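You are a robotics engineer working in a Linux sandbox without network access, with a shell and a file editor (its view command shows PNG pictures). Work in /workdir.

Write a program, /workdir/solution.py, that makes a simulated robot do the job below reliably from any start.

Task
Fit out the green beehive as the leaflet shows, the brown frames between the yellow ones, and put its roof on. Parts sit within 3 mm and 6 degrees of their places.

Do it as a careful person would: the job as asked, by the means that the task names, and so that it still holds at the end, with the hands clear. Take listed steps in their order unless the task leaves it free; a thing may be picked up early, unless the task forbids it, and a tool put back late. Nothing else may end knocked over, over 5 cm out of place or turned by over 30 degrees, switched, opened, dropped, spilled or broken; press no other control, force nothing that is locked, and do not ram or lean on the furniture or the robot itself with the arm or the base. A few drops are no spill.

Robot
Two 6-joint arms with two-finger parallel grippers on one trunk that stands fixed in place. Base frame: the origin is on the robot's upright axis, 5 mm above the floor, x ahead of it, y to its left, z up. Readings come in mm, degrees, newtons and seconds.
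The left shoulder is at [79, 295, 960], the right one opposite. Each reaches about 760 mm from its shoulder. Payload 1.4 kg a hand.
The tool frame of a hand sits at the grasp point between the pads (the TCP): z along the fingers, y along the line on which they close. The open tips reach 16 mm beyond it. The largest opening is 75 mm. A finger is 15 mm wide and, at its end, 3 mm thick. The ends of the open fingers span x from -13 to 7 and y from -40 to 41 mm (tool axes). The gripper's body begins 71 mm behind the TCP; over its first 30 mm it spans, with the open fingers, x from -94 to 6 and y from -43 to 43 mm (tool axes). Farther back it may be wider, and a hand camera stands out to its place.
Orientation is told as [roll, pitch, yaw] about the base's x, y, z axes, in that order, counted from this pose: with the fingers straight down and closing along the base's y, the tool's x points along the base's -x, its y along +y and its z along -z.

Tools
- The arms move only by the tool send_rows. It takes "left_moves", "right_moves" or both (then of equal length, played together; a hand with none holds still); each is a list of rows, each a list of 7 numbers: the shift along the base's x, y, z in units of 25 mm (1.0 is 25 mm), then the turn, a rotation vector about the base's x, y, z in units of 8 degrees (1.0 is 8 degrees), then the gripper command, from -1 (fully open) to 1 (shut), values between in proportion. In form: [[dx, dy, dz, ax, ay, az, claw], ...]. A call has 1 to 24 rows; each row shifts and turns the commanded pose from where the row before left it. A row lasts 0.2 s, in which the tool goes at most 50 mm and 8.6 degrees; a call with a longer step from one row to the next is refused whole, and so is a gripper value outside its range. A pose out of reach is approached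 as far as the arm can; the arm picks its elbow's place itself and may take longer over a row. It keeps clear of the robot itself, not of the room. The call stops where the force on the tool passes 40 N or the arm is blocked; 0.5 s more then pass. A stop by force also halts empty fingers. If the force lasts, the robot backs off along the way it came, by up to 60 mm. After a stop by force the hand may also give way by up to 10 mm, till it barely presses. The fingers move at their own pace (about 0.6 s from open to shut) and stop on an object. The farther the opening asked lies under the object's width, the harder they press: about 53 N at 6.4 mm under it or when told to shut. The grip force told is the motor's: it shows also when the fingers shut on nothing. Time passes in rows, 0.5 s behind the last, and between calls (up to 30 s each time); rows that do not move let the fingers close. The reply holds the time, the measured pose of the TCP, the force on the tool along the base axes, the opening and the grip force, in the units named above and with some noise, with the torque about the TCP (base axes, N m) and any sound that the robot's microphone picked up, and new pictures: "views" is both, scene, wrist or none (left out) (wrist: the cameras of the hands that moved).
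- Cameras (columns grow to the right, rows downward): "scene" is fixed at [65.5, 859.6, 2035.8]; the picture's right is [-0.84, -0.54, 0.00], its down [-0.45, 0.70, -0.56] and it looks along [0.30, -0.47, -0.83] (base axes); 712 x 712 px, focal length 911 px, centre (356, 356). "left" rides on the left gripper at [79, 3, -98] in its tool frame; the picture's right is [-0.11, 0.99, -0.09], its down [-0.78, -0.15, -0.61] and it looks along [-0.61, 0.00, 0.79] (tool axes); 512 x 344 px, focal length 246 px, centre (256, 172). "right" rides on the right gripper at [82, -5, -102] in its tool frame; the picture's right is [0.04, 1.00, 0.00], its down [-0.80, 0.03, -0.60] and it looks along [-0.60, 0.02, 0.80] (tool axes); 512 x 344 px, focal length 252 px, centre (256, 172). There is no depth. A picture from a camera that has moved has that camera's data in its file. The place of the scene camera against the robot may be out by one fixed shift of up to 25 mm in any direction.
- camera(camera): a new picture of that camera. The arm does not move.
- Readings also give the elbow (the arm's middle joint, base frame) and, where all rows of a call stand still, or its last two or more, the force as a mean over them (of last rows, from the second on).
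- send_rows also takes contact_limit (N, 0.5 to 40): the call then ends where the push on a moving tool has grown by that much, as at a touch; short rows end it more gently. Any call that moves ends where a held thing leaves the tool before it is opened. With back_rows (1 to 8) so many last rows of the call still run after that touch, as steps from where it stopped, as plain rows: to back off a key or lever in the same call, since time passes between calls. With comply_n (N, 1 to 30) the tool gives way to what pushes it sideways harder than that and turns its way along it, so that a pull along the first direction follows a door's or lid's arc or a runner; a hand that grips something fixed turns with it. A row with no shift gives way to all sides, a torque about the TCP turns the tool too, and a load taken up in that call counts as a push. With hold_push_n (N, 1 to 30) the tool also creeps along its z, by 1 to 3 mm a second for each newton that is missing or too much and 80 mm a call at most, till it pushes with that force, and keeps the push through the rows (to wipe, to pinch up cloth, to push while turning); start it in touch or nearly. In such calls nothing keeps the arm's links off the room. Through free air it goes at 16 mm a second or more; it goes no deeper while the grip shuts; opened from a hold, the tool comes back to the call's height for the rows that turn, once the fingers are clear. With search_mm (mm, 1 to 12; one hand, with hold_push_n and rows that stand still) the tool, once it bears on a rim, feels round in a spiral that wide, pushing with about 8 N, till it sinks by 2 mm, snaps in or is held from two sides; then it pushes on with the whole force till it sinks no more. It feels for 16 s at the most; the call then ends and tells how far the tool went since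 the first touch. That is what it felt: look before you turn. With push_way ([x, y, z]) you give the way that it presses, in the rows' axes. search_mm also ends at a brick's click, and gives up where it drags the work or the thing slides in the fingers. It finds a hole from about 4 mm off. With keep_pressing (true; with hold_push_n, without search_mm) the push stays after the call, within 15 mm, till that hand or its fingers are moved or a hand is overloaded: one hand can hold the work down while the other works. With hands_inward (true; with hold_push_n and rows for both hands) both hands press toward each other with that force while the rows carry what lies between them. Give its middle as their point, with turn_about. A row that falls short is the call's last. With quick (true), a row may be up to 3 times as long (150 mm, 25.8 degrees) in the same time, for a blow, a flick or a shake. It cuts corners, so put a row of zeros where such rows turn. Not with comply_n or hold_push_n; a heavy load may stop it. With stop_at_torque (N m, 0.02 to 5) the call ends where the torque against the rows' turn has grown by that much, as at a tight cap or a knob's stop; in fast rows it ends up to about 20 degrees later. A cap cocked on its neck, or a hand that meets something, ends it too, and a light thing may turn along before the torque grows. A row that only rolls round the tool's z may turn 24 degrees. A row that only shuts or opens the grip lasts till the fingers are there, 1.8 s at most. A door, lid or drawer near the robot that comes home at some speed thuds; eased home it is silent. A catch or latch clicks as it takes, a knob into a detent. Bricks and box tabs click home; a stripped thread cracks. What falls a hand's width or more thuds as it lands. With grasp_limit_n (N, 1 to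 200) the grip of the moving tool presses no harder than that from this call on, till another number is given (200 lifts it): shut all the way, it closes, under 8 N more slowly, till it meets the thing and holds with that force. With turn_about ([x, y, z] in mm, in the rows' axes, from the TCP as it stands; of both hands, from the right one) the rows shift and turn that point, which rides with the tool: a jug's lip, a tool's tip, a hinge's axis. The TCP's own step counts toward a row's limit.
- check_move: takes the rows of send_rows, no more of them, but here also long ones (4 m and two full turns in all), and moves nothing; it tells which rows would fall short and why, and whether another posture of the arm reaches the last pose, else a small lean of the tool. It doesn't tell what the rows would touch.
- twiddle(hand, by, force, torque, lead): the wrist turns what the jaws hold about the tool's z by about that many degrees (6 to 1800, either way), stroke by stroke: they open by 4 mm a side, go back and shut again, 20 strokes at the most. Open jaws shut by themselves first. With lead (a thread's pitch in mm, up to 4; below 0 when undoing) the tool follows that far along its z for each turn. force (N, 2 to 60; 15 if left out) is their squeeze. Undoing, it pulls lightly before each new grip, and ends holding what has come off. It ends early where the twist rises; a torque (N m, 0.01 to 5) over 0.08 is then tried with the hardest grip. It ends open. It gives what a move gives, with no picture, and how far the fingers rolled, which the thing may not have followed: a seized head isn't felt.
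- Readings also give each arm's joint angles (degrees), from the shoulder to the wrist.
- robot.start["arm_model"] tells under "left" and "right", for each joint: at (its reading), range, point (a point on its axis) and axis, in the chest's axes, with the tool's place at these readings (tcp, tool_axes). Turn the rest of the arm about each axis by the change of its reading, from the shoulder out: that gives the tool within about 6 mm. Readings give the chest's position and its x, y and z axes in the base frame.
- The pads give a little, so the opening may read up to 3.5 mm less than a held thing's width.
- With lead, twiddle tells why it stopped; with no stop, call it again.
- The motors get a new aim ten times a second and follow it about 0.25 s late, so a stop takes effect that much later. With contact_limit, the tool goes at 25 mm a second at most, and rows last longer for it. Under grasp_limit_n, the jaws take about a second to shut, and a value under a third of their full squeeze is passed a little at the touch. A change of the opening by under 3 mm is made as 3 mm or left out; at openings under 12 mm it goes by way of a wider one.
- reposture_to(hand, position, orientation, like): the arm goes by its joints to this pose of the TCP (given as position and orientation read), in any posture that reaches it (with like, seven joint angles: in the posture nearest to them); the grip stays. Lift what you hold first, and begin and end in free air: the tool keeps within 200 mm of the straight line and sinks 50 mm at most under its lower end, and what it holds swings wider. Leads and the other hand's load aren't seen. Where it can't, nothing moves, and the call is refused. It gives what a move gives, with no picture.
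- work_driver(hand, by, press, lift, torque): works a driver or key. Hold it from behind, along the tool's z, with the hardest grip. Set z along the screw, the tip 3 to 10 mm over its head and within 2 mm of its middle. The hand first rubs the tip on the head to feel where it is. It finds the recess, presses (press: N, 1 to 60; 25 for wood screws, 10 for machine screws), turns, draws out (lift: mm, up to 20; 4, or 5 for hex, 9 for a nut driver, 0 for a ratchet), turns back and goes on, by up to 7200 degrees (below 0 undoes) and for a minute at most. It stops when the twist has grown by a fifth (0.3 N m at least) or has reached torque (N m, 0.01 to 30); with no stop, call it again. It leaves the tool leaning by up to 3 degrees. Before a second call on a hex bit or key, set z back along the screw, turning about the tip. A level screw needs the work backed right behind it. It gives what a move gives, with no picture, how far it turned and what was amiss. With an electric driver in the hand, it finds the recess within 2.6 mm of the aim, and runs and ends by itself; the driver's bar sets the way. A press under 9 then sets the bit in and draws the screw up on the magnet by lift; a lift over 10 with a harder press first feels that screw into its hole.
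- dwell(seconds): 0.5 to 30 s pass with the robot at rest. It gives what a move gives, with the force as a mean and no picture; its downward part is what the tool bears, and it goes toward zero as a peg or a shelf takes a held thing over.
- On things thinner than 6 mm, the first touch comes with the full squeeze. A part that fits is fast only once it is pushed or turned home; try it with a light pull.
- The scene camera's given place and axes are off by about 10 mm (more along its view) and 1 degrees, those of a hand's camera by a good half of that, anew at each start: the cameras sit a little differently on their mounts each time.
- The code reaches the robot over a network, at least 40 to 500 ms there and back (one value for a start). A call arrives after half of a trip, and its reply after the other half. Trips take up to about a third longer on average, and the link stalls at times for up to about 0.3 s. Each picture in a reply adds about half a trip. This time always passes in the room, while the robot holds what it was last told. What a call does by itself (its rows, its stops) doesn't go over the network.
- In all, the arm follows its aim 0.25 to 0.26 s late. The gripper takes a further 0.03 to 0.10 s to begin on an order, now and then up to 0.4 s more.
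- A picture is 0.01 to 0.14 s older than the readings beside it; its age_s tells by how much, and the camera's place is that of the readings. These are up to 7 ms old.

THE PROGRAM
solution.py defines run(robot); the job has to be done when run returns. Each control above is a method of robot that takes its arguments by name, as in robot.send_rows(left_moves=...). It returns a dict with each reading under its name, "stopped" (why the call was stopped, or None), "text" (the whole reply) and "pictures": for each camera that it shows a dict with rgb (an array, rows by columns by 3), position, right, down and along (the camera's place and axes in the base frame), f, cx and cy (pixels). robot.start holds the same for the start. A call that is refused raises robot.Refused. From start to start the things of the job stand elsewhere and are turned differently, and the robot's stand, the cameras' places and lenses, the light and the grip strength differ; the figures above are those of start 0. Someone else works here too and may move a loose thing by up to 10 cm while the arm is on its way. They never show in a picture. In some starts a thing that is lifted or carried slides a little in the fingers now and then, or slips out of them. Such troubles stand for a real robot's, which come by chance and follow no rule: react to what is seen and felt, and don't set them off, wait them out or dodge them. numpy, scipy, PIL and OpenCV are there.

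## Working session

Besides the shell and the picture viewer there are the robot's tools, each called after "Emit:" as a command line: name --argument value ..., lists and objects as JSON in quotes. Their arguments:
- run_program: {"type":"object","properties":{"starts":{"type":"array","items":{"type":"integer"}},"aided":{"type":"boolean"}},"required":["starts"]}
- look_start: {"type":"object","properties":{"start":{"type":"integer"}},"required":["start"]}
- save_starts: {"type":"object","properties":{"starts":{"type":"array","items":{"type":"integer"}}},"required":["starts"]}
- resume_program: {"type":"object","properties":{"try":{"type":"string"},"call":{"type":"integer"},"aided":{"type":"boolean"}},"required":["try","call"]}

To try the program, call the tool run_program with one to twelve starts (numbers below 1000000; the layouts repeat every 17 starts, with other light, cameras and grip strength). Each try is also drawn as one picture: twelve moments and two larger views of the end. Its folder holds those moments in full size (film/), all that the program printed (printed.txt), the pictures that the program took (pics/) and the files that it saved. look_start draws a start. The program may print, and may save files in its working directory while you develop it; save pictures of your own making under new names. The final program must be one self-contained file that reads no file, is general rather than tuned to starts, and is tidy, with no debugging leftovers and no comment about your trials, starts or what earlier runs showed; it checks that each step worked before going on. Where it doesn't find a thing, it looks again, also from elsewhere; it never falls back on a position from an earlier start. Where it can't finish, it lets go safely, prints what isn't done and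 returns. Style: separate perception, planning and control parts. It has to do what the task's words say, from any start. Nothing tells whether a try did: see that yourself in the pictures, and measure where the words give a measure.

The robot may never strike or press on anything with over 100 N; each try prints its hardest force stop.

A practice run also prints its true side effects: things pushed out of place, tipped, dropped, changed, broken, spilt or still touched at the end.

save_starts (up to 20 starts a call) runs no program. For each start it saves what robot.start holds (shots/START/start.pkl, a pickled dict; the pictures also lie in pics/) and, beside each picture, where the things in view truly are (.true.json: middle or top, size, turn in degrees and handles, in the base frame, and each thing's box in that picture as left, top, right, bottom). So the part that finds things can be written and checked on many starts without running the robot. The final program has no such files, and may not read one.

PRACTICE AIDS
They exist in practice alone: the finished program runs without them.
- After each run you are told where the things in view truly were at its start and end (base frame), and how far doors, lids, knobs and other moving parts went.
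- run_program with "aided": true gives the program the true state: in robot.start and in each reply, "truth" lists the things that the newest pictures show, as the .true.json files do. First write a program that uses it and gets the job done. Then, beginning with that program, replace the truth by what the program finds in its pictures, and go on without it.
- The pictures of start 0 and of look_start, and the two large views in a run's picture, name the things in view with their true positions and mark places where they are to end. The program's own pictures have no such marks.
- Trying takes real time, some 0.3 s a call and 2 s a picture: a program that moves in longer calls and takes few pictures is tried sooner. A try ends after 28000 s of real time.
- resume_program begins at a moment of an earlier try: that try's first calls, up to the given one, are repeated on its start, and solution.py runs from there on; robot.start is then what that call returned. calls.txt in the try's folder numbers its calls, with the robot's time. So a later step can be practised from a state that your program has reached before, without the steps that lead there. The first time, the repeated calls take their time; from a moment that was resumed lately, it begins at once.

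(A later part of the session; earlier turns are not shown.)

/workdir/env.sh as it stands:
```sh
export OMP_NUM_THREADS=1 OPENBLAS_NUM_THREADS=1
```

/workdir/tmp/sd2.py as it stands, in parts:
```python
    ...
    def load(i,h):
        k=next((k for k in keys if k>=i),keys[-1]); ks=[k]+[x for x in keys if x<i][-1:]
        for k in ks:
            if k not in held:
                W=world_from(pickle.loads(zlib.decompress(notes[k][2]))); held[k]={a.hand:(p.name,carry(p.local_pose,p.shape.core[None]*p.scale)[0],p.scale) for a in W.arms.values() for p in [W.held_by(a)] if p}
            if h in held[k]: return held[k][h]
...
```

Emit:
run_program --starts '[63,71,62,65,68,69,70,72,73,75,76,77]' --aided true

```text
start 63: the program ran to its end; ended at 1755 s after 1128 calls; force stops 0; side effects: none; picture: runs/019_start63/film.png
truly, at the start (base frame, mm): hive box middle [522.0, 79.0, 816.0], turned -73.0 degrees; honey frame middle [593.0, -148.0, 817.0], turned 111.0 degrees; brood frame middle [607.0, -185.0, 817.0], turned 111.0 degrees; brood frame middle [650.0, -296.0, 817.0], turned -69.0 degrees; honey frame middle [635.0, -259.0, 817.0], turned -69.0 degrees; queen excluder middle [621.0, -222.0, 811.0], turned 111.0 degrees; syrup feeder middle [384.0, 273.0, 785.0], turned 72.0 degrees; cork float middle [535.0, 312.0, 781.0], turned 81.0 degrees; crown board middle [412.0, -230.0, 754.0], turned -77.0 degrees; cell plug middle [306.0, 15.0, 754.0], turned -87.0 degrees; feed bung middle [312.0, -90.0, 754.0], turned -116.0 degrees; hive roof middle [432.0, 514.0, 773.0], turned 17.0 degrees; entrance slide middle [284.0, 216.0, 778.0], turned -79.0 degrees; vent slide middle [273.0, 278.0, 778.0], turned -79.0 degrees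; landing board middle [329.0, 104.0, 752.0], turned -85.0 degrees; slide holder middle [284.0, 248.0, 755.0], turned -79.0 degrees
truly, at the end (base frame, mm): hive box middle [523.0, 79.0, 816.0], turned -73.0 degrees; hive roof middle [540.0, 84.0, 910.0], turned -73.0 degrees; entrance slide middle [441.0, 109.0, 795.0], turned -73.0 degrees; vent slide middle [473.0, 3.0, 795.0], turned -73.0 degrees; landing board middle [427.0, 104.0, 761.0], turned -72.0 degrees; slide holder middle [287.0, 248.0, 755.0], turned -78.0 degrees
Setback: the hive is not where it was.
Setback: the feeder does not go in.
calls 1129 cpu 247 rss 436

start 71: the program ran to its end; ended at 337 s after 161 calls; force stops 0; side effects: none; picture: runs/019_start71/film.png
truly, at the start (base frame, mm): hive box middle [561.0, 63.0, 803.0], turned -90.0 degrees; honey frame middle [558.0, -193.0, 805.0], turned 81.0 degrees; brood frame middle [552.0, -231.0, 805.0], turned 81.0 degrees; brood frame middle [534.0, -346.0, 805.0], turned -99.0 degrees; honey frame middle [540.0, -308.0, 805.0], turned -99.0 degrees; queen excluder middle [546.0, -269.0, 799.0], turned 81.0 degrees; syrup feeder middle [419.0, 237.0, 773.0], turned 137.0 degrees; cork float middle [304.0, 218.0, 769.0], turned -167.0 degrees; crown board middle [371.0, -301.0, 744.0], turned -87.0 degrees; cell plug middle [321.0, -6.0, 743.0], turned -85.0 degrees; feed bung middle [383.0, 23.0, 743.0], turned -98.0 degrees; hive roof middle [431.0, 419.0, 762.0], turned 5.0 degrees; entrance slide middle [525.0, 301.0, 767.0], turned -20.0 degrees; vent slide middle [591.0, 304.0, 767.0], turned -179.0 degrees; landing board middle [314.0, 86.0, 742.0], turned -98.0 degrees; frame rest middle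 [546.0, -269.0, 790.0], turned -99.0 degrees
truly, at the end (base frame, mm): hive box middle [550.0, 63.0, 803.0], turned -89.0 degrees; honey frame middle [558.0, -193.0, 805.0], turned 81.0 degrees; brood frame middle [552.0, -231.0, 805.0], turned 81.0 degrees; brood frame middle [534.0, -346.0, 805.0], turned -99.0 degrees; honey frame middle [540.0, -308.0, 805.0], turned -99.0 degrees; queen excluder middle [546.0, -269.0, 799.0], turned 81.0 degrees; syrup feeder middle [419.0, 237.0, 773.0], turned 137.0 degrees; cork float middle [304.0, 218.0, 769.0], turned -167.0 degrees; crown board middle [371.0, -301.0, 744.0], turned -87.0 degrees; cell plug middle [321.0, -6.0, 743.0], turned -85.0 degrees; feed bung middle [383.0, 23.0, 743.0], turned -98.0 degrees; hive roof middle [431.0, 419.0, 762.0], turned 5.0 degrees; entrance slide middle [525.0, 301.0, 767.0], turned -20.0 degrees; vent slide middle [591.0, 304.0, 767.0], turned -179.0 degrees; landing board middle [314.0, 86.0, 742.0], turned -98.0 degrees; frame rest middle [546.0, -269.0, 790.0], turned -99.0 degrees
Setback: the hive is not between the fingers.
Setback: the hive is not between the fingers.
Setback: the hive is not between the fingers.
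Setback: the hive is not between the fingers.
Setback: the hive is not between the fingers.
Setback: the hive is not between the fingers.
Setback: the hive is not between the fingers.
Setback: the hive is not between the fingers.
Not done: landing board, entrance slide, vent slide, feeder, float, excluder, brood frame, brood frame, honey frame, honey frame, crown board, feed bung, cell plug, roof
calls 162 cpu 90 rss 236

start 62: the program ran to its end; ended at 2534 s after 1255 calls; force stops 0; side effects: none; picture: runs/019_start62/film.png
truly, at the start (base frame, mm): hive box middle [570.0, -90.0, 816.0], turned -94.0 degrees; honey frame middle [530.0, -384.0, 818.0], turned -123.0 degrees; brood frame middle [552.0, -350.0, 818.0], turned 57.0 degrees; brood frame middle [486.0, -451.0, 818.0], turned 57.0 degrees; honey frame middle [464.0, -485.0, 818.0], turned 57.0 degrees; queen excluder middle [508.0, -418.0, 812.0], turned 57.0 degrees; syrup feeder middle [689.0, 107.0, 785.0], turned -111.0 degrees; cork float middle [367.0, 93.0, 781.0], turned -21.0 degrees; crown board middle [305.0, -343.0, 755.0], turned -106.0 degrees; cell plug middle [356.0, -154.0, 754.0], turned -99.0 degrees; feed bung middle [336.0, -74.0, 754.0], turned -97.0 degrees; hive roof middle [623.0, 298.0, 774.0], turned -27.0 degrees; entrance slide middle [452.0, 174.0, 778.0], turned 146.0 degrees; vent slide middle [500.0, 142.0, 778.0], turned 146.0 degrees; landing board middle [415.0, -5.0, 752.0], turned -98.0 degrees; frame rest middle [508.0, -418.0, 803.0], turned -123.0 degrees
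truly, at the end (base frame, mm): hive box middle [570.0, -89.0, 816.0], turned -94.0 degrees; hive roof middle [588.0, -90.0, 912.0], turned -95.0 degrees; entrance slide middle [503.0, -31.0, 796.0], turned -94.0 degrees; vent slide middle [495.0, -142.0, 796.0], turned -94.0 degrees; landing board middle [489.0, -30.0, 761.0], turned -94.0 degrees; frame rest middle [508.0, -418.0, 803.0], turned -123.0 degrees
Setback: the float is not where it was.
The float cannot be made out in its place, nor elsewhere.
Setback: the brood frame does not go in.
calls 1256 cpu 342 rss 295

start 65: the program ran to its end; ended at 1731 s after 1031 calls; force stops 0; side effects: none; picture: runs/019_start65/film.png
truly, at the start (base frame, mm): hive box middle [539.0, -72.0, 812.0], turned -85.0 degrees; honey frame middle [499.0, -342.0, 814.0], turned 79.0 degrees; brood frame middle [492.0, -379.0, 814.0], turned 79.0 degrees; brood frame middle [471.0, -489.0, 814.0], turned -101.0 degrees; honey frame middle [478.0, -452.0, 814.0], turned -101.0 degrees; queen excluder middle [485.0, -416.0, 808.0], turned 79.0 degrees; syrup feeder middle [617.0, 106.0, 783.0], turned -87.0 degrees; cork float middle [501.0, 201.0, 779.0], turned -122.0 degrees; crown board middle [294.0, -402.0, 755.0], turned -100.0 degrees; cell plug middle [280.0, -177.0, 754.0], turned -85.0 degrees; feed bung middle [327.0, -124.0, 754.0], turned -118.0 degrees; hive roof middle [634.0, 286.0, 772.0], turned -28.0 degrees; entrance slide middle [368.0, 92.0, 777.0], turned -102.0 degrees; vent slide middle [381.0, 154.0, 777.0], turned -102.0 degrees; landing board middle [337.0, -37.0, 753.0], turned -101.0 degrees; frame rest middle [485.0, -416.0, 799.0], turned -101.0 degrees
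truly, at the end (base frame, mm): hive box middle [539.0, -71.0, 812.0], turned -85.0 degrees; hive roof middle [553.0, -69.0, 901.0], turned -85.0 degrees; entrance slide middle [469.0, -29.0, 793.0], turned -85.0 degrees; vent slide middle [478.0, -131.0, 793.0], turned -85.0 degrees; landing board middle [455.0, -29.0, 761.0], turned -86.0 degrees; frame rest middle [493.0, -415.0, 799.0], turned -104.0 degrees
The float cannot be made out in its place, nor elsewhere.
Setback: the cell plug does not sit right.
calls 1032 cpu 293 rss 539

start 68: the program ran to its end; ended at 25 s after 10 calls; force stops 0; side effects: none; picture: runs/019_start68/film.png
truly, at the start (base frame, mm): hive box middle [517.0, 131.0, 809.0], turned -81.0 degrees; honey frame middle [744.0, -174.0, 810.0], turned -49.0 degrees; brood frame middle [667.0, -84.0, 810.0], turned 131.0 degrees; brood frame middle [693.0, -114.0, 810.0], turned -49.0 degrees; honey frame middle [770.0, -204.0, 810.0], turned -49.0 degrees; queen excluder middle [719.0, -144.0, 805.0], turned 131.0 degrees; syrup feeder middle [315.0, 261.0, 778.0], turned -166.0 degrees; cork float middle [387.0, 362.0, 774.0], turned -70.0 degrees; crown board middle [502.0, -210.0, 748.0], turned -85.0 degrees; cell plug middle [358.0, 66.0, 748.0], turned -65.0 degrees; feed bung middle [371.0, 12.0, 748.0], turned -106.0 degrees; hive roof middle [384.0, 508.0, 767.0], turned 0.0 degrees; entrance slide middle [567.0, 350.0, 772.0], turned -8.0 degrees; vent slide middle [511.0, 360.0, 772.0], turned 152.0 degrees; landing board middle [340.0, 141.0, 746.0], turned -91.0 degrees; slide holder middle [538.0, 360.0, 750.0], turned -8.0 degrees
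truly, at the end (base frame, mm): hive box middle [517.0, 131.0, 809.0], turned -81.0 degrees; honey frame middle [744.0, -174.0, 810.0], turned -49.0 degrees; brood frame middle [667.0, -84.0, 810.0], turned 131.0 degrees; brood frame middle [693.0, -114.0, 810.0], turned -49.0 degrees; honey frame middle [770.0, -204.0, 810.0], turned -49.0 degrees; queen excluder middle [719.0, -144.0, 805.0], turned 131.0 degrees; syrup feeder middle [315.0, 261.0, 778.0], turned -166.0 degrees; cork float middle [387.0, 362.0, 774.0], turned -70.0 degrees; crown board middle [502.0, -210.0, 748.0], turned -85.0 degrees; cell plug middle [358.0, 66.0, 748.0], turned -65.0 degrees; feed bung middle [371.0, 12.0, 748.0], turned -106.0 degrees; hive roof middle [384.0, 508.0, 767.0], turned 0.0 degrees; entrance slide middle [567.0, 350.0, 772.0], turned -8.0 degrees; vent slide middle [511.0, 360.0, 772.0], turned 152.0 degrees; landing board middle [340.0, 141.0, 746.0], turned -91.0 degrees; slide holder middle [538.0, 360.0, 750.0], turned -8.0 degrees
Setback: the hive was not found.
Setback: the hive was not found.
Setback: the hive was not found.
Setback: the hive was not found.
Setback: the hive was not found.
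Setback: the hive was not found.
Setback: the hive was not found.
Setback: the hive was not found.
Not done: landing board, entrance slide, vent slide, feeder, float, excluder, brood frame, brood frame, honey frame, honey frame, crown board, feed bung, cell plug, roof
calls 11 cpu 1 rss 95

start 69: the program ran to its end; ended at 1835 s after 1155 calls; force stops 0; side effects: none; picture: runs/019_start69/film.png
truly, at the start (base frame, mm): hive box middle [589.0, -38.0, 813.0], turned -102.0 degrees; honey frame middle [535.0, -336.0, 814.0], turned 108.0 degrees; brood frame middle [499.0, -223.0, 814.0], turned -73.0 degrees; brood frame middle [511.0, -261.0, 814.0], turned 108.0 degrees; honey frame middle [547.0, -373.0, 814.0], turned 108.0 degrees; queen excluder middle [523.0, -298.0, 808.0], turned 108.0 degrees; syrup feeder middle [612.0, 168.0, 782.0], turned -88.0 degrees; cork float middle [459.0, 168.0, 778.0], turned -104.0 degrees; crown board middle [325.0, -347.0, 752.0], turned -107.0 degrees; cell plug middle [418.0, -129.0, 752.0], turned -93.0 degrees; feed bung middle [351.0, -11.0, 752.0], turned -99.0 degrees; hive roof middle [575.0, 321.0, 771.0], turned -5.0 degrees; entrance slide middle [344.0, 95.0, 775.0], turned -99.0 degrees; vent slide middle [353.0, 157.0, 775.0], turned -99.0 degrees; landing board middle [419.0, 33.0, 750.0], turned -128.0 degrees; frame rest middle [523.0, -298.0, 799.0], turned -72.0 degrees
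truly, at the end (base frame, mm): hive box middle [563.0, -19.0, 813.0], turned -101.0 degrees; brood frame middle [590.0, 34.0, 821.0], turned 80.0 degrees; crown board middle [579.0, -23.0, 892.0], turned -101.0 degrees; cell plug middle [370.0, -12.0, 752.0], turned 55.0 degrees; feed bung middle [594.0, -110.0, 890.0], turned 25.0 degrees; hive roof middle [575.0, 321.0, 771.0], turned -5.0 degrees; entrance slide middle [504.0, 44.0, 792.0], turned -101.0 degrees; vent slide middle [484.0, -63.0, 792.0], turned -101.0 degrees; landing board middle [491.0, 48.0, 758.0], turned -101.0 degrees; frame rest middle [522.0, -298.0, 799.0], turned -73.0 degrees; slide holder middle [357.0, 126.0, 752.0], turned -99.0 degrees
Setback: the hive is not between the fingers.
Setback: the hive is not between the fingers.
Setback: the hive is not where it was.
Setback: the vent slide is not where it was.
Setback: the left arm was stopped: stopped in row 11 (left hand): the held thing left the tool; the commanded pose is now the measured one.
Setback: the cell plug is not where it was.
Setback: the cell plug is not where it was.
Setback: the cell plug is not between the fingers.
Setback: the cell plug is not between the fingers.
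Setback: the cell plug is not between the fingers.
Setback: the cell plug is not between the fingers.
Setback: the cell plug is not between the fingers.
Not done: cell plug, roof
calls 1156 cpu 320 rss 776

start 70: the program ran to its end; ended at 2238 s after 1246 calls; force stops 0; side effects: none; picture: runs/019_start70/film.png
truly, at the start (base frame, mm): hive box middle [528.0, -132.0, 810.0], turned -101.0 degrees; honey frame middle [475.0, -373.0, 812.0], turned 80.0 degrees; brood frame middle [483.0, -332.0, 812.0], turned 80.0 degrees; brood frame middle [454.0, -494.0, 812.0], turned 80.0 degrees; honey frame middle [461.0, -453.0, 812.0], turned 80.0 degrees; queen excluder middle [468.0, -413.0, 806.0], turned 80.0 degrees; syrup feeder middle [384.0, 155.0, 779.0], turned 156.0 degrees; cork float middle [473.0, 120.0, 774.0], turned -98.0 degrees; crown board middle [291.0, -411.0, 747.0], turned -95.0 degrees; cell plug middle [326.0, -230.0, 747.0], turned -131.0 degrees; feed bung middle [366.0, -142.0, 747.0], turned -109.0 degrees; hive roof middle [627.0, 247.0, 767.0], turned -14.0 degrees; entrance slide middle [659.0, 52.0, 771.0], turned -36.0 degrees; vent slide middle [606.0, 90.0, 771.0], turned -36.0 degrees; landing board middle [331.0, -25.0, 745.0], turned -101.0 degrees; frame rest middle [468.0, -413.0, 796.0], turned -100.0 degrees
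truly, at the end (base frame, mm): hive box middle [528.0, -131.0, 810.0], turned -101.0 degrees; crown board middle [545.0, -135.0, 893.0], turned -100.0 degrees; cell plug middle [555.0, -76.0, 892.0], turned -83.0 degrees; feed bung middle [558.0, -219.0, 901.0], turned -100.0 degrees; hive roof middle [499.0, 192.0, 767.0], turned 61.0 degrees; entrance slide middle [467.0, -65.0, 789.0], turned -101.0 degrees; vent slide middle [446.0, -176.0, 789.0], turned -101.0 degrees; landing board middle [452.0, -62.0, 754.0], turned -101.0 degrees; frame rest middle [468.0, -413.0, 796.0], turned -100.0 degrees
Setback: the right arm was stopped: stopped in row 6 (right hand): the held thing left the tool; the commanded pose is now the measured one.
Setback: the roof does not go home.
Setback: the roof does not go home.
Setback: the roof does not go home.
Setback: the roof does not go home.
Setback: the roof does not go home.
Setback: the roof does not go home.
Setback: the roof does not go home.
Setback: the roof does not go home.
Not done: roof
calls 1247 cpu 269 rss 520

start 72: the program ran to its end; ended at 1987 s after 1229 calls; force stops 0; side effects: none; picture: runs/019_start72/film.png
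truly, at the start (base frame, mm): hive box middle [547.0, -77.0, 807.0], turned -69.0 degrees; honey frame middle [466.0, -385.0, 809.0], turned -117.0 degrees; brood frame middle [519.0, -281.0, 809.0], turned -117.0 degrees; brood frame middle [501.0, -316.0, 809.0], turned -117.0 degrees; honey frame middle [449.0, -419.0, 809.0], turned -117.0 degrees; queen excluder middle [484.0, -350.0, 803.0], turned 63.0 degrees; syrup feeder middle [603.0, 197.0, 777.0], turned -119.0 degrees; cork float middle [465.0, 191.0, 773.0], turned -83.0 degrees; crown board middle [302.0, -307.0, 748.0], turned -98.0 degrees; cell plug middle [386.0, -9.0, 747.0], turned -115.0 degrees; feed bung middle [307.0, -59.0, 747.0], turned -85.0 degrees; hive roof middle [568.0, 373.0, 766.0], turned -9.0 degrees; entrance slide middle [345.0, 189.0, 771.0], turned -106.0 degrees; vent slide middle [361.0, 243.0, 771.0], turned -106.0 degrees; landing board middle [412.0, 94.0, 746.0], turned -111.0 degrees; slide holder middle [359.0, 214.0, 749.0], turned -106.0 degrees
truly, at the end (base frame, mm): hive box middle [549.0, -76.0, 807.0], turned -69.0 degrees; hive roof middle [564.0, -71.0, 899.0], turned -69.0 degrees; entrance slide middle [467.0, -53.0, 787.0], turned -69.0 degrees; landing board middle [455.0, -58.0, 754.0], turned -69.0 degrees; frame rest middle [484.0, -350.0, 794.0], turned -117.0 degrees; slide holder middle [358.0, 215.0, 749.0], turned -107.0 degrees
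Setback: the left arm was stopped: out of reach.
Setback: the feeder does not go in.
calls 1230 cpu 262 rss 724

start 73: the program ran to its end; ended at 1703 s after 896 calls; force stops 0; side effects: none; picture: runs/019_start73/film.png
truly, at the start (base frame, mm): hive box middle [564.0, -67.0, 805.0], turned -86.0 degrees; honey frame middle [496.0, -277.0, 806.0], turned 86.0 degrees; brood frame middle [498.0, -239.0, 806.0], turned 86.0 degrees; brood frame middle [490.0, -352.0, 806.0], turned 86.0 degrees; honey frame middle [487.0, -389.0, 806.0], turned 86.0 degrees; queen excluder middle [493.0, -314.0, 801.0], turned 86.0 degrees; syrup feeder middle [582.0, 127.0, 776.0], turned -83.0 degrees; cork float middle [454.0, 164.0, 772.0], turned -112.0 degrees; crown board middle [307.0, -350.0, 747.0], turned -111.0 degrees; cell plug middle [294.0, -134.0, 746.0], turned -97.0 degrees; feed bung middle [342.0, -175.0, 746.0], turned -116.0 degrees; hive roof middle [544.0, 320.0, 765.0], turned 3.0 degrees; entrance slide middle [339.0, 117.0, 770.0], turned 105.0 degrees; vent slide middle [355.0, 164.0, 770.0], turned 81.0 degrees; landing board middle [370.0, -16.0, 745.0], turned -65.0 degrees; slide holder middle [348.0, 146.0, 749.0], turned -99.0 degrees
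truly, at the end (base frame, mm): hive box middle [533.0, -74.0, 805.0], turned -101.0 degrees; honey frame middle [547.0, -88.0, 813.0], turned 79.0 degrees; brood frame middle [553.0, -55.0, 813.0], turned 79.0 degrees; brood frame middle [559.0, -22.0, 813.0], turned 79.0 degrees; honey frame middle [565.0, 11.0, 813.0], turned 79.0 degrees; queen excluder middle [542.0, -116.0, 808.0], turned 79.0 degrees; syrup feeder middle [534.0, -154.0, 824.0], turned -101.0 degrees; cork float middle [535.0, -155.0, 824.0], turned -101.0 degrees; crown board middle [747.0, -381.0, 747.0], turned -109.0 degrees; cell plug middle [294.0, -134.0, 746.0], turned -97.0 degrees; feed bung middle [342.0, -175.0, 746.0], turned -116.0 degrees; hive roof middle [544.0, 320.0, 765.0], turned 3.0 degrees; landing board middle [465.0, -10.0, 753.0], turned -101.0 degrees; frame rest middle [493.0, -314.0, 792.0], turned -94.0 degrees; slide holder middle [350.0, 146.0, 749.0], turned -99.0 degrees
Setback: the left arm was stopped: stopped in row 11 (left hand): the held thing left the tool; the commanded pose is now the measured one.
Setback: the hive is not where it was.
The float cannot be made out in its place, nor elsewhere.
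Setback: the honey frame does not sit right.
Setback: the right arm was stopped: stopped in row 10 (right hand): the held thing left the tool; the commanded pose is now the measured one.
Setback: no way to bring the crown board to its place.
Setback: no way to bring the crown board to its place.
Setback: no way to bring the crown board to its place.
Setback: no way to bring the crown board to its place.
Setback: no way to bring the crown board to its place.
Setback: no way to bring the crown board to its place.
Setback: no way to bring the crown board to its place.
Not done: crown board, feed bung, cell plug, roof
calls 897 cpu 318 rss 377

start 75: the program ran to its end; ended at 1539 s after 951 calls; force stops 0; side effects: none; picture: runs/019_start75/film.png
truly, at the start (base frame, mm): hive box middle [540.0, -38.0, 819.0], turned -97.0 degrees; honey frame middle [525.0, -322.0, 820.0], turned 72.0 degrees; brood frame middle [513.0, -360.0, 820.0], turned 72.0 degrees; brood frame middle [489.0, -436.0, 820.0], turned 72.0 degrees; honey frame middle [476.0, -474.0, 820.0], turned 72.0 degrees; queen excluder middle [501.0, -398.0, 814.0], turned 72.0 degrees; syrup feeder middle [346.0, 140.0, 788.0], turned 176.0 degrees; cork float middle [617.0, 146.0, 783.0], turned 94.0 degrees; crown board middle [304.0, -356.0, 757.0], turned -98.0 degrees; cell plug middle [291.0, -95.0, 757.0], turned -117.0 degrees; feed bung middle [362.0, -182.0, 757.0], turned -62.0 degrees; hive roof middle [513.0, 320.0, 776.0], turned 3.0 degrees; entrance slide middle [423.0, 168.0, 781.0], turned -180.0 degrees; vent slide middle [488.0, 168.0, 781.0], turned -180.0 degrees; landing board middle [338.0, 6.0, 755.0], turned -104.0 degrees; frame rest middle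 [501.0, -398.0, 805.0], turned -108.0 degrees
truly, at the end (base frame, mm): hive box middle [541.0, -37.0, 819.0], turned -97.0 degrees; hive roof middle [556.0, -40.0, 914.0], turned -97.0 degrees; entrance slide middle [477.0, 24.0, 798.0], turned -97.0 degrees; landing board middle [463.0, 25.0, 763.0], turned -97.0 degrees; frame rest middle [501.0, -398.0, 805.0], turned -108.0 degrees
The float cannot be made out in its place, nor elsewhere.
calls 952 cpu 270 rss 495

start 76: the program ran to its end; ended at 1590 s after 977 calls; force stops 0; side effects: none; picture: runs/019_start76/film.png
truly, at the start (base frame, mm): hive box middle [554.0, -62.0, 822.0], turned -106.0 degrees; honey frame middle [515.0, -339.0, 823.0], turned 90.0 degrees; brood frame middle [514.0, -461.0, 823.0], turned -90.0 degrees; brood frame middle [514.0, -421.0, 823.0], turned 90.0 degrees; honey frame middle [515.0, -298.0, 823.0], turned -90.0 degrees; queen excluder middle [515.0, -380.0, 817.0], turned 90.0 degrees; syrup feeder middle [609.0, 127.0, 790.0], turned -96.0 degrees; cork float middle [466.0, 176.0, 786.0], turned -104.0 degrees; crown board middle [334.0, -340.0, 759.0], turned -108.0 degrees; cell plug middle [405.0, -124.0, 758.0], turned -90.0 degrees; feed bung middle [304.0, -101.0, 758.0], turned -98.0 degrees; hive roof middle [609.0, 297.0, 778.0], turned -13.0 degrees; entrance slide middle [362.0, 118.0, 783.0], turned -94.0 degrees; vent slide middle [367.0, 180.0, 783.0], turned -94.0 degrees; landing board middle [386.0, -31.0, 757.0], turned -119.0 degrees; slide holder middle [370.0, 149.0, 759.0], turned -94.0 degrees
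truly, at the end (base frame, mm): hive box middle [554.0, -61.0, 822.0], turned -106.0 degrees; hive roof middle [571.0, -66.0, 919.0], turned -106.0 degrees; entrance slide middle [500.0, 10.0, 800.0], turned -106.0 degrees; landing board middle [485.0, 15.0, 765.0], turned -107.0 degrees; frame rest middle [515.0, -380.0, 808.0], turned -90.0 degrees; slide holder middle [371.0, 151.0, 759.0], turned -93.0 degrees
Setback: the feed bung does not sit right.
Setback: the left arm was stopped: stopped in row 7 (left hand): the held thing left the tool; the commanded pose is now the measured one.
calls 978 cpu 297 rss 901

start 77: the program ran to its end; ended at 1634 s after 985 calls; force stops 0; side effects: none; picture: runs/019_start77/film.png
truly, at the start (base frame, mm): hive box middle [550.0, -103.0, 824.0], turned -98.0 degrees; honey frame middle [498.0, -335.0, 826.0], turned 76.0 degrees; brood frame middle [508.0, -296.0, 826.0], turned 76.0 degrees; brood frame middle [469.0, -452.0, 826.0], turned 76.0 degrees; honey frame middle [479.0, -413.0, 826.0], turned 76.0 degrees; queen excluder middle [488.0, -374.0, 820.0], turned -105.0 degrees; syrup feeder middle [609.0, 170.0, 793.0], turned -102.0 degrees; cork float middle [329.0, 158.0, 789.0], turned 171.0 degrees; crown board middle [293.0, -385.0, 763.0], turned -101.0 degrees; cell plug middle [271.0, -201.0, 762.0], turned -110.0 degrees; feed bung middle [337.0, -74.0, 762.0], turned -128.0 degrees; hive roof middle [500.0, 346.0, 782.0], turned -22.0 degrees; entrance slide middle [470.0, 178.0, 787.0], turned -1.0 degrees; vent slide middle [414.0, 179.0, 787.0], turned -1.0 degrees; landing board middle [317.0, 31.0, 761.0], turned -136.0 degrees; frame rest middle [488.0,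 -374.0, 811.0], turned -104.0 degrees
truly, at the end (base frame, mm): hive box middle [551.0, -102.0, 824.0], turned -98.0 degrees; feed bung middle [687.0, -89.0, 762.0], turned 56.0 degrees; hive roof middle [568.0, -104.0, 920.0], turned -98.0 degrees; entrance slide middle [488.0, -41.0, 804.0], turned -98.0 degrees; vent slide middle [473.0, -151.0, 804.0], turned -98.0 degrees; landing board middle [474.0, -39.0, 769.0], turned -97.0 degrees; frame rest middle [488.0, -374.0, 811.0], turned -104.0 degrees; slide holder middle [438.0, 188.0, 763.0], turned 1.0 degrees
The float cannot be made out in its place, nor elsewhere.
Setback: the honey frame is not where it was.
The feed bung cannot be made out in its place, nor elsewhere.
calls 986 cpu 299 rss 306
```

```bash
cd /workdir; . ./env.sh; python tmp/fin.py '019_*' 2>&1 | cut -c1-250; cat runs/019_start68/trace.txt | head -5; grep -h HEARD runs/019*/trace.txt | cut -c1-200
```

```text
019_start62 718:{'brood7': [2, 1, 8, 1, 0]} 766:{} 1255:{} worst (np.float64(2.4), 'cell plug')
019_start63 1074:{'cell 12': [1, 0, 2, 0, 6]} 1128:{'cell 12': [1, 0, 2, 0, 6]} worst (np.float64(2.5), 'cell plug')
019_start65 903:{'cell 12': [2, -1, 5, 0, 32]} 974:{} 1031:{} worst (np.float64(2.6), 'cell plug')
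Traceback (most recent call last):
  File "/workdir/tmp/fin.py", line 19, in <module>
    run=d.split('/')[-1]; d,calls,notes,ev=load_run(run); known={}; last={}; line=[]
                                           ~~~~~~~~^^^^^
  File "/workdir/dev/st.py", line 10, in load_run
    with open(d+'/notes.pkl','rb') as f:
         ~~~~^^^^^^^^^^^^^^^^^^^^^
FileNotFoundError: [Errno 2] No such file or directory: '/workdir/runs/019_start68/notes.pkl'
8 SETBACK the hive was not found
8 SETBACK the hive was not found
8 SETBACK the hive was not found
8 SETBACK the hive was not found
8 SETBACK the hive was not found
977 HEARD/STOPPED thud stopped in row 11 (left hand): the held thing left the tool; the commanded pose is now the measured one
717 HEARD/STOPPED None stopped in row 6 (right hand): the held thing left the tool; the commanded pose is now the measured one
129 HEARD/STOPPED thud stopped in row 11 (left hand): the held thing left the tool; the commanded pose is now the measured one
886 HEARD/STOPPED None stopped in row 10 (right hand): the held thing left the tool; the commanded pose is now the measured one
877 HEARD/STOPPED None stopped in row 7 (left hand): the held thing left the tool; the commanded pose is now the measured one
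809 HEARD/STOPPED thud None
```

```bash
cd /workdir; . ./env.sh; touch runs/019_start68/notes.pkl; python tmp/fin.py '019_69' 2>&1 | cut -c1-350;  python tmp/fin.py '019_7[023567]' 2>&1 | cut -c1-400; cat tmp/fin.py; python - <<'E'
import pickle,numpy as np
np.set_printoptions(precision=2,suppress=True,linewidth=170)
for run in ('68','72'):
    L=pickle.load(open(f'/workdir/runs/019_start{run}/log.pkl','rb'))['calls']
    for i,(n,kw,r) in enumerate(L):
        if isinstance(r,dict) and any('out of reach' in k for k in r):
            print(run,i,[(k,r[k]) for k in r if 'reach' in k],r['left_joint angles'],r['right_joint angles'],list(kw),len(list(kw.values())[0]))
            print(' before',next(c[2]['left_joint angles'] for c in L[i-1::-1] if 'left_joint angles' in c[2]))
E
```

```text
019_start69 1155:{'cell 12': [88, -207, -138, 0, 180], 'roof13': [-336, -70, -136, -84, 0]} worst (np.float64(369.2), 'roof')
019_start70 887:{'feed 11': [-1, 1, 11, 0, 146]} 1246:{'feed 11': [-5, -3, 11, 0, 180], 'roof13': [-312, -107, -141, -18, 0]} worst (np.float64(358.3), 'roof')
019_start72 750:{'float4': [0, 3, 0, 0, 0]} 946:{} 1229:{} worst (np.float64(2.5), 'feed bung')
019_start73 896:{'crown10': [261, 253, -133, -8, 0], 'feed 11': [57, -214, -133, 0, 0], 'cell 12': [160, -239, -133, 0, 0], 'roof13': [-389, -80, -130, -76, 0]} worst (np.float64(417.8), 'roof')
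019_start75 951:{} worst (np.float64(2.6), 'brood frame')
019_start76 764:{'feed 11': [-3, 1, 5, 0, 23]} 801:{} 977:{} worst (np.float64(1.8), 'vent slide')
019_start77 663:{'honey9': [0, -1, 20, 0, 0]} 712:{} 985:{'feed 11': [-115, 84, -140, 0, 0]} worst (np.float64(200.2), 'feed bung')
# true seat errors of parts over time (aided runs): prints when the set of badly seated parts changes at MOVE marks
import sys; sys.path.insert(0,'/workdir/dev')
from st import *
NAMES={'hive box':'hive','queen excluder':'excluder','syrup feeder':'feeder','cork float':'float','hive roof':'roof'}
def errors(truth):
    h=next(t for t in truth if t['name']=='hive box'); s=h['size'][0]/245.8; out={}
    H=placed(np.array(h['centre'],float))@turned(2,h['yaw']*DEG)@placed(-SHAPES['hive'].middle*s)
    for k,seat in enumerate(SEATS):
        p=np.array(seat.place,float)
        if seat.host!='hive': p=p+next(x for x in SEATS if x.part==seat.host).place
        goal=(p+SHAPES[seat.part].middle)*s
        c=[t for t in truth if NAMES.get(t['name'],t['name'])==seat.part]
        if c:
            e=[np.r_[carry(inverse(H),np.array([t['centre']],float))[0]-goal,((t['yaw']-h['yaw']+90)%180-90)*(HANDLING[seat.part].headings<3),t.get('tilt',0)] for t in c]
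            out[k]=min(e,key=lambda e:length(e[:3]))
    return out
if __name__=='__main__':
  for d in sorted(glob.glob('/workdir/runs/'+sys.argv[1].replace('_','_start'))):
    run=d.split('/')[-1]; d,calls,notes,ev=load_run(run); known={}; last={}; line=[]
    marks=[int(l.split()[0]) for l in open(d+'/trace.txt') if ' MOVE ' in l]+[len(calls)-1]
    for i,c in enumerate(calls):
        tr=c[2].get('truth') if isinstance(c[2],dict) else None
        if tr and any(t['name']=='hive box' for t in tr): known.update({k:e for k,e in errors(tr).items() if length(e[:3])<20 or 'frame' not in SEATS[k].part})
        if i in marks:
            bad={k:e.round().astype(int).tolist() for k,e in known.items() if (length(e[:3])<20 or i==len(calls)-1) and (length(e[:3])>2.9 or abs(e[3])>4 or e[4]>4)}
            if set(bad)!=set(last) or i==len(calls)-1: line.append(f"{i}:{ {SEATS[k].part[:5]+str(k):e for k,e in bad.items()} }")
            last=bad
    print(run,*line,'worst',max((round(length(e[:3]),1),SEATS[k].part) for k,e in known.items())); load_run.cache_clear()
68 7 [('left hand out of reach, approached as far as the arm can', 'row 5 (row 5: the arm would meet the other arm; short by 21.0 mm and 3.0 degrees)')] [35.1, 19.8, 0.0, 74.8, 81.5, 95.3, 0.2] [45.4, 20.4, 0.0, 74.9, 85.3, 89.7, 45.8] ['left_moves'] 8
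 before [24.1, 9.3, 0.0, 90.5, 83.6, 90.1, 0.4]
72 204 [('left hand out of reach, approached as far as the arm can', "row 20 (row 20: the arm would meet the robot's body; short by 19.0 mm and 3.0 degrees)")] [98.6, -4.5, 0.0, 70.7, 71.5, 129.5, -59.5] [-8.7, 1.8, 0.0, 88.6, 79.5, 53.2, 92.3] ['left_moves'] 20
 before [58.0, 50.0, 0.0, 69.6, 48.3, 119.9, -101.8]
```

```bash
cd /workdir; . ./env.sh; tmp/t 019_71 30 90 200; tmp/t 019_69 30 110 200; python - <<'E'
import pickle
for run,a,b in (('71',40,70),('69',40,100)):
    L=pickle.load(open(f'/workdir/runs/019_start{run}/log.pkl','rb'))['calls']
    print([(i,L[i][2]['left_finger_gap'],L[i][2]['right_finger_gap']) for i in range(a,b) if L[i][0]=='send_rows'])
E
```

```text
43 survey []
43 MOVE ('hive', 'l28 w7 [-5.1 -67.6 136.8]', 1.7, 'haul')
55 before grasp [0.1 -0.1 0.2 -0.1 -0.2 -0.1] gap 28.3 hive:77/395
58 SETBACK the hive is not between the fingers
58 MOVE ('hive', 'l28 w7 [-5.1 -67.6 136.8]', 2.8, 'haul')
71 before grasp [0.3 0.8 -0.9 -0.2 0.5 0.0] gap 28.9 hive:76/395
74 SETBACK the hive is not between the fingers
74 MOVE ('hive', 'l28 w7 [-39.5 -67.6 136.8]', 3.0, 'haul')
82 before grasp [0.8 -0.7 1.1 0.0 0.0 0.2] gap 28.9 hive:76/459
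85 SETBACK the hive is not between the fingers
85 MOVE ('hive', 'r60 w7 [-5.1 -67.6 136.8]', 3.5, 'haul')
43 survey []
43 MOVE ('hive', 'r36 w7 [-5.2 -68.8 139.3]', 2.3, 'haul')
55 before grasp [0.5 -0.3 1.2 0.1 0.0 -0.3] gap 28.8 hive:78/273
58 SETBACK the hive is not between the fingers
58 MOVE ('hive', 'r36 w7 [28.9 -68.8 139.2]', 2.8, 'haul')
70 before grasp [1.1 0.5 0.6 -0.1 -0.4 0.1] gap 29.0 hive:79/271
73 SETBACK the hive is not between the fingers
73 MOVE ('hive', 'r36 w7 [-5.2 -68.8 139.2]', 3.2, 'haul')
77 SETBACK the hive is not where it was
77 MOVE ('landing board', 'l-0 w10 [0.0 -21.9 16.5]', 0.3, 'seat')
92 before grasp [-0.2 0.5 -1.3 -0.5 -0.1 -0.6] gap 31.7 landi:76/100
95 lifted [-0.4 -0.3 -1.4 0.1 -0.4 -0.2] gap 9.4 landi:81/89
98 lookout [ 2. 20. 88. 64. 38. 88.]
106 hover 33.3 aim [0. 2.4] [0.4 2.0 37.9] [0.1 0.1 -0.1] max 38.0 hive:75/347,82/328 landi:83/82,75/26
107 lined [-0. 3.1] [-0.6 2.0 38.4] [0.3 0.0 1.2] max 39.2 
[(41, 4.4, 4.6), (42, 4.4, 4.6), (44, 28.3, 4.6), (46, 28.3, 4.6), (47, 28.3, 4.6), (50, 28.3, 4.6), (52, 28.3, 4.6), (54, 28.3, 4.6), (56, 15.8, 4.6), (57, 28.9, 4.6), (58, 28.9, 4.6), (59, 28.9, 4.6), (61, 28.9, 4.6), (63, 28.9, 4.6), (65, 28.9, 4.6), (67, 28.9, 4.6), (68, 28.9, 4.6), (69, 28.9, 4.6)]
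[(41, 3.6, 4.8), (42, 3.6, 4.8), (44, 3.6, 28.8), (46, 3.6, 28.8), (49, 3.6, 28.8), (51, 3.6, 28.8), (53, 3.6, 28.8), (54, 3.6, 28.8), (56, 3.6, 16.1), (57, 3.6, 29.0), (58, 3.6, 29.0), (59, 3.6, 29.0), (61, 3.6, 29.0), (63, 3.6, 29.0), (65, 3.6, 29.0), (67, 3.6, 29.0), (68, 3.6, 29.0), (69, 3.6, 29.0), (70, 3.6, 29.0), (71, 3.6, 16.1), (72, 3.6, 29.0), (73, 3.6, 29.0), (74, 3.6, 29.0), (76, 3.6, 29.0), (78, 3.6, 29.0), (79, 3.6, 29.0), (80, 31.7, 29.0), (82, 31.7, 29.0), (83, 31.7, 29.0), (86, 31.7, 29.0), (88, 31.7, 29.0), (90, 31.7, 29.0), (92, 31.7, 29.0), (93, 9.4, 29.0), (94, 9.4, 29.0), (97, 9.4, 29.0), (99, 9.4, 4.1)]
```

```bash
cd /workdir; sed -n 1,330p src/e_planning.py
```

```text
# ======================================================================================================
# Planning: room to move
# ======================================================================================================

LINK_BALL_COUNT = sum(len(balls) for balls in LINK_BALLS.values())
UPPER_ARM_COUNT = len(LINK_BALLS[1])
OUTWARD = np.array([[np.cos(angle), np.sin(angle), -0.45] for angle in np.arange(-40, 61, 20) * DEG])


class Room:
    """Tells how near an arm, with what it holds, comes to anything else.

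    `poses` overrides where things are (None: nowhere). `load` is the held thing and its pose in the tool.
    In transit the other arm counts too, and the height over the table counts only in part, which keeps
    the way above things that somebody may have moved.
    """

    FAR = 40.0

    def __init__(self, world, arm, gap, load=None, poses=None, in_transit=False):
        self.arm, self.gap = arm, gap
        poses = {**{thing: thing.pose for thing in world.known()}, **(poses or {})}
        self.things = [(thing, inverse(pose)) for thing, pose in poses.items()
                       if pose is not None and not (load and thing is load[0])]
        self.load = carry(load[1], load[0].skin) if load else None
        self.trunk = carry(world.base.pose, TRUNK + [[-18], [18]])
        self.shoulder = carry(arm.foot.pose, np.outer((-60, -25, 5), Z))
        other = world.other(arm)
        self.other = other.balls(other.posture.joints, other.posture.gap) if in_transit else None
        self.height_share = 0.25 if in_transit else 1
        self.near_edge = world.table[:, 0].min() - 10
        # What stands behind the kit is unknown, so a leaning fence keeps the arm over the kit.
        self.fence = (np.vstack([world.table, (450, 600), (450, -600)]) @ OUTWARD[:, :2].T).max(0) + 70

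    def from_things(self, points, radii):
        gaps = np.minimum(points[..., 2] * self.height_share, (self.fence - points @ OUTWARD.T).min(-1))
        gaps = np.minimum(gaps, outside(np.abs(points - self.trunk.mean(0)) - np.ptp(self.trunk, axis=0) / 2))
        gaps = np.minimum(gaps, self.FAR + radii)
        for thing, back in self.things:
            shape, local = thing.shape, carry(back, points) / thing.scale
            near = (np.abs(local - shape.middle) - (shape.bounds[1] - shape.middle)).max(-1) * thing.scale < gaps
            gaps[near] = np.minimum(gaps[near], shape.distance(local[near]) * thing.scale)
        return gaps - radii

    def clearance(self, joints):
        """The least distance for each row of joint angles; bulky parts count as a little bigger."""
        middles, radii = self.arm.balls(joints, self.gap)
        bulky = radii > 13
        gaps = self.from_things(middles[:, UPPER_ARM_COUNT:], (radii + 4 * bulky)[UPPER_ARM_COUNT:]).min(1)
        hand = bulky & (np.arange(len(radii)) >= LINK_BALL_COUNT) | (np.arange(len(radii)) == LINK_BALL_COUNT)
        spots, sizes = middles[:, hand], radii[hand]
        if self.load is not None:
            load = carry(self.arm.frames(joints)[:, 6], self.load)
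            gaps = np.minimum(gaps, self.from_things(load, 0).min(1))
            gaps = np.minimum(gaps, load[..., 0].mean(1) - self.near_edge)
            spots, sizes = np.concatenate([spots, load[:, ::4]], 1), np.r_[sizes, np.zeros(len(self.load[::4]))]
        own = np.concatenate([middles[:, :UPPER_ARM_COUNT], np.tile(self.shoulder, (len(joints), 1, 1))], 1)
        gaps = np.minimum(gaps, ball_gaps(spots, sizes, own, np.full(own.shape[1], 50)))
        if self.other is not None:
            spots = np.concatenate([spots, middles[:, :LINK_BALL_COUNT]], 1)
            gaps = np.minimum(gaps, ball_gaps(spots, np.r_[sizes, radii[:LINK_BALL_COUNT]], *self.other))
        return gaps


def ball_gaps(middles, radii, other_middles, other_radii):
    squares = (middles ** 2).sum(-1)[..., None] + (other_middles ** 2).sum(-1)[..., None, :] \
        - 2 * middles @ other_middles.swapaxes(-1, -2)
    return (np.sqrt(np.abs(squares)) - radii[:, None] - other_radii).min((-1, -2))


def find_path(room, start, goal, random, margin):
    """Corners of a way through joint space that keeps the margin, except close to its ends; or None."""
    levers = np.array([550, 550, 400, 260, 200, 140])
    at_ends = np.minimum(room.clearance(np.array([start, goal])), margin) - 2

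    def free_part(first, last):
        steps = np.linspace(first, last, int(length((last - first) * levers) / 20) + 2)
        needed = (at_ends + margin ** 2 / 5000 * length((steps[:, None] - [start, goal]) * levers)).min(1)
        return steps[np.logical_and.accumulate(room.clearance(steps) >= np.minimum(needed, margin))]

    def joins(first, last):
        steps = free_part(first, last)
        return len(steps) > 0 and np.allclose(steps[-1], last)

    def nearest(tree, joints):
        return min(tree, key=lambda branch: length((branch[-1] - joints) * levers))

    def shortened(corners):
        last = next((i for i in range(len(corners) - 1, 1, -1) if joins(corners[0], corners[i])), 1)
        return corners if len(corners) == 1 else [corners[0]] + shortened(corners[last:])

    if joins(start, goal):
        return [start, goal]
    trees = [[start]], [[goal]]
    for attempt in range(300):
        spread = min(0.06 + 0.008 * attempt, 0.6)
        target = start + (goal - start) * random.random() + spread * (random.normal(size=6) - (0, 0.7, 0.7, 0, 0, 0))
        target = np.clip(target, JOINT_LOW + 4 * DEG, JOINT_HIGH - 4 * DEG)
        side = attempt % 2
        branch = nearest(trees[side], target)
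        steps = free_part(branch[-1], target)
        if len(steps) > 1:
            trees[side].append(branch + [steps[-1]])
            halves = [trees[side][-1], nearest(trees[1 - side], steps[-1])]
            if joins(steps[-1], halves[1][-1]):
                return shortened(halves[side] + halves[1 - side][::-1])
    return None


def short_of_end(corners, distance):
    """The way as far as where the tool comes within `distance` of its end; only its start if that is near."""
    end = link_frames(corners[-1])[6, :3, 3]
    for index in reversed(range(len(corners) - 1)):
        steps = np.linspace(corners[index], corners[index + 1], 40)
        far = steps[length(link_frames(steps)[:, 6, :3, 3] - end) > distance]
        if len(far):
            return corners[:index + 1] + [far[-1]] * bool(length(far[-1] - far[0]) > 8 * DEG)
    return corners[:1]


# ======================================================================================================
# Planning: the leaflet's steps
# ======================================================================================================

@dataclass
class Gate:
    """A narrow opening that a part enters at `distance` before its place.

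    The section that enters lies `depth` behind the part's leading face. It has `play` to either side
    along the two axes across the way. Over an open `porch` it enters higher by so much, and is then lowered.
    """
    distance: float
    play: tuple
    depth: float = 0.0
    porch: float = 0.0


def ear_gates(depth):
    """A part that hangs by two ears passes the rim of the box, and then two pairs of spacers."""
    return Gate(23.5, (4, 1.3), depth), Gate(6.7, (1.1, 4), depth)


@dataclass(eq=False)
class Seat:
    """Where a part belongs on its host, and the straight way in, which is `depth` long.

    A part that runs in guides may wedge there. It leans from the wall within its play, to give the hand room.
    A part that stops short is pushed down with each of `pushes` newtons in turn. A stage ends with the last
    part that goes in before a cover.
    """
    part: str
    host: str
    place: tuple
    depth: float
    gates: tuple
    way_out: tuple = (0, 0, 1)
    guided: bool = False
    pushes: tuple = (0, 2, 5)
    ends_stage: bool = False

    @property
    def tight(self):
        return max(self.pushes) > 10

    def pose(self, world):
        host = world[self.host]
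        return host.pose @ placed(np.multiply(self.place, host.scale)) @ turned(0, 2 * DEG * self.guided)

    def pose_for(self, part, world):
        """The seat's pose at the heading that is nearest to the part's."""
        return max(self.pose(world) @ HANDLING[self.part].turns, key=lambda pose: pose[:3, 0] @ part.pose[:3, 0])

    def holds(self, part, world, allowance=2.5):
        """Whether the part sits in this seat."""
        miss = inverse(self.pose_for(part, world)) @ part.pose
        middle = part.shape.middle * part.scale
        turn = twist_of(miss)[3:] * (1, 1, HANDLING[self.part].headings < 3)
        return length(carry(miss, middle[None])[0] - middle) < allowance and length(turn) < 5 * DEG

    def has_taken(self, part, world):
        """Whether the part has passed the last gate."""
        misses = carry(part.pose, part.corners) - carry(self.pose_for(part, world), part.corners)
        way_out = unit(self.exit(world))
        return (misses @ way_out).max() < self.gates[-1].distance * part.scale - 2 * (1 + self.gates[-1].porch) \
            and length(np.cross(misses.mean(0), way_out)) < 4.5

    def exit(self, world):
        """From its place to where the part is clear of its host."""
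        host = world[self.host]
        return host.pose[:3, :3] @ self.way_out * (self.depth * host.scale + 18)


SLIDE_WAY = dict(depth=38, gates=(Gate(37.4, (0.9, 1.1)),), guided=True, pushes=(0, 0.5, 2, 5))
PLUG_WAY = dict(depth=8.4, gates=(Gate(8.4, (0.85, 0.85)),), pushes=(5, 10, 16, 22, 27))
FRAME_GATES = (Gate(91.9, (6, 5)), *ear_gates(91.9))
SEATS = [
    Seat('landing board', 'hive', (ENTRANCE_X, FRONT - 26, 7.8), 32.3, (Gate(32.3, (0.8, 3), porch=2.4),), (0, -1, 0),
         guided=True, pushes=(0, 0, 0)),
    Seat('entrance slide', 'hive', (ENTRANCE_X, FRONT - 2.4, 21.8), **SLIDE_WAY),
    Seat('vent slide', 'hive', (VENT_X, FRONT - 2.4, 21.8), **SLIDE_WAY),
    Seat('feeder', 'hive', (79.3, 0, 49), 93.5, (Gate(86, (4, 6)), Gate(70, (4, 3.8)), *ear_gates(70))),
    Seat('float', 'feeder', (0, 0, 4.3), 89, (Gate(79.4, (2.1, 2.5)),)),
    Seat('excluder', 'hive', (40.3, 0, 15.7), 127, (Gate(103.3, (5, 1.5)), *ear_gates(103.3))),
    Seat('brood frame', 'hive', (-21.9, 0, 27.1), 115.4, FRAME_GATES),
    Seat('brood frame', 'hive', (-56, 0, 27.1), 115.4, FRAME_GATES),
    Seat('honey frame', 'hive', (12.2, 0, 27.1), 115.4, FRAME_GATES),
    Seat('honey frame', 'hive', (-90, 0, 27.1), 115.4, FRAME_GATES, ends_stage=True),
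    Seat('crown board', 'hive', (0, 0, 134.9), 7.6, (Gate(7.6, (1.3, 1.1)),)),
    Seat('feed bung', 'crown board', FEED_HOLE + (-0.9,), **PLUG_WAY),
    Seat('cell plug', 'crown board', CELL_HOLE + (-0.9,), **PLUG_WAY, ends_stage=True),
    Seat('roof', 'hive', (0, 0, 131.8), 29.2, (Gate(10.7, (2.4, 2.4)),), ends_stage=True),
]


# ======================================================================================================
# Planning: grasps and regrasps
# ======================================================================================================

@dataclass
class Pinch:
    """A place at which the pads can hold a part, the line on which they close, and the width there."""
    point: tuple
    across: np.ndarray
    width: float
    cost: float = 0.0


@dataclass
class Handling:
    """How a part can be held, at how many headings it is alike, its newtons, and whether it stands safely."""
    pinches: list
    headings: int
    weight: float
    stands: bool = True

    @property
    def turns(self):
        return turned(2, np.arange(self.headings) * 2 * np.pi / self.headings)


def bar_pinches(top, width):
    return [Pinch((0, y, top - 4.5), X, width, abs(y) / 25) for y in (0, -18, 18, -33, 33, -41, 41)] \
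        + [Pinch((0, y, top - 6.8), Z, 13.6, 6) for y in (-58, 58)]


FRAME_PINCHES = bar_pinches(105.7, 17.8) + [Pinch((0, y, 60), X, 17.8, 3) for y in (-42, 42)]
SLIDE_PINCHES = [Pinch((0, -14, 52), X, 13.4), Pinch((0, 0, 51), X, 40, 1.5), Pinch((0, 0, 12), X, 40, 1.5),
                 Pinch((0, 0, 9), Y, 4.1, 0.5), Pinch((0, -10, 53), Y, 23.9, 0.5)]
HANDLING = {
    'hive': Handling([Pinch((x, FRONT + 3.3, 135), Y, 6.7, abs(x) / 20) for x in (-73, -39, -5, 28, 58)]
                     + [Pinch((x, FRONT + 3.3, 141), Y, 6.7, 3) for x in (-39, -5, 28)], 1, 0),
    'rack': Handling([Pinch((x, 59.7, 106), Y, 8.6, abs(x) / 20) for x in (-76, -38, 0, 38, 76)]
                     + [Pinch((x, 59.7, 70), X, 9, 4) for x in (-92.5, 92.5)], 2, 0),
    'holder': Handling([Pinch((x, 4.9, 20), Y, 17.4, abs(x) / 20) for x in (-45, 0, 45)], 1, 0),
    'landing board': Handling([Pinch((0, -21, 17.5), X, 29.2), Pinch((0, -21.2, 16), Y, 9.6)]
                              + [Pinch((x, 0, 5), Y, 52, 6) for x in (-26, 26)], 1, 0.2),
    'entrance slide': Handling(SLIDE_PINCHES, 1, 0.15, stands=False),
    'vent slide': Handling(SLIDE_PINCHES, 1, 0.15, stands=False),
    'feeder': Handling([Pinch((22.2, y, 72), X, 2, abs(y) / 30) for y in (-15, 0, 15)]
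                       + [Pinch((0, 58, 76.8), Z, 13.7, 6), Pinch((0, 36, 30), X, 46.4, 4)], 2, 0.75),
    'float': Handling([Pinch((0, 0, 67), turned(2, angle * DEG)[:3, 0], 11.8) for angle in range(0, 180, 15)], 2, 0.15),
    'excluder': Handling(bar_pinches(116.8, 12), 2, 0.35, stands=False),
    'brood frame': Handling(FRAME_PINCHES, 2, 0.7, stands=False),
    'honey frame': Handling(FRAME_PINCHES, 2, 0.85, stands=False),
    'crown board': Handling([Pinch((0, 0, 19.5), X, 43.5), Pinch((0, 0, 19.5), Y, 15.3)], 1, 1.4),
    'feed bung': Handling([Pinch((0, 0, 19), X, 39.3)], 24, 0.15),
    'cell plug': Handling([Pinch((0, 0, 19), X, 30.5)], 24, 0.1),
    'roof': Handling([Pinch((x, 0, 52.5), Y, 16, x / 10) for x in (0, 15, 30)], 2, 3.6),
}


@dataclass
class Grip:
    """A hand at a part: the tool's pose in the part's frame, and the width between the pads."""
    arm: ArmModel
    tool: np.ndarray
    width: float
    cost: float = 0.0

    def resembles(self, other, spacing):
        return self.arm is other.arm and np.abs((self.tool - other.tool) / (1, 1, 1, 50)).max() < spacing

    def balls(self):
        """The open hand in the part's frame, with room to spare."""
        balls = gripper_balls(self.width + 12, self.arm.camera_mount[:3, 3])
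        return carry(self.tool, balls[:, :3]), 1.4 * balls[:, 3]


@dataclass
class Move:
    """Take the part with `grip` and bring it to `pose`: into its seat, onto or along the table, or to a taker."""
    part: Thing
    grip: Grip
    pose: np.ndarray
    cost: float
    seat: Seat = None
    taker: Grip = None
    hauled: bool = False


def all_grips(arm, part):
    grips = []
    for pinch in HANDLING[part.name].pinches:
        for across in (pinch.across, -pinch.across):
            down = -Z if abs(across[2]) < 0.5 else Y
            upright = placed(np.multiply(pinch.point, part.scale), np.c_[np.cross(across, down), across, down])
            grips += [Grip(arm, tool, pinch.width * part.scale, pinch.cost)
                      for tool in upright @ turned(1, np.arange(-180, 180, 4) * DEG) @ placed(-PAD_MIDDLE)]
    balls = {width: gripper_balls(width + 6, arm.camera_mount[:3, 3]) for width in {grip.width for grip in grips}}
    return [grip for grip in grips if (part.shape.distance(carry(grip.tool, balls[grip.width][:, :3]) / part.scale)
                                       * part.scale > balls[grip.width][:, 3]).all()]


def backed_off(tools, distance=45, rising=1.0):
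    """Where open fingers are after they have left a part backward and upward, along their pads."""
    up = Z - tools[..., :3, 1] * tools[..., 2:3, 1]
    back = -tools[..., :3, 2] * (0.01 + tools[..., 2:3, 2] ** 2)
    return placed(distance * unit(rising * up + back)) @ tools


def posture_cost(joints):
    """Joints near their limits cost, and so does a stretched elbow, with which the arm cannot move finely."""
    room, stretch = joint_room(joints) / DEG, np.maximum(0, 60 - joints[..., 2] / DEG)
    return np.where(room > 3, np.maximum(0, 16 - room) ** 2 / 50 + stretch ** 2 / 600, np.inf)


def in_sight(eye, points, scene, middles, radii):
    """Which points neither the things of the scene nor some balls hide from an eye."""
```

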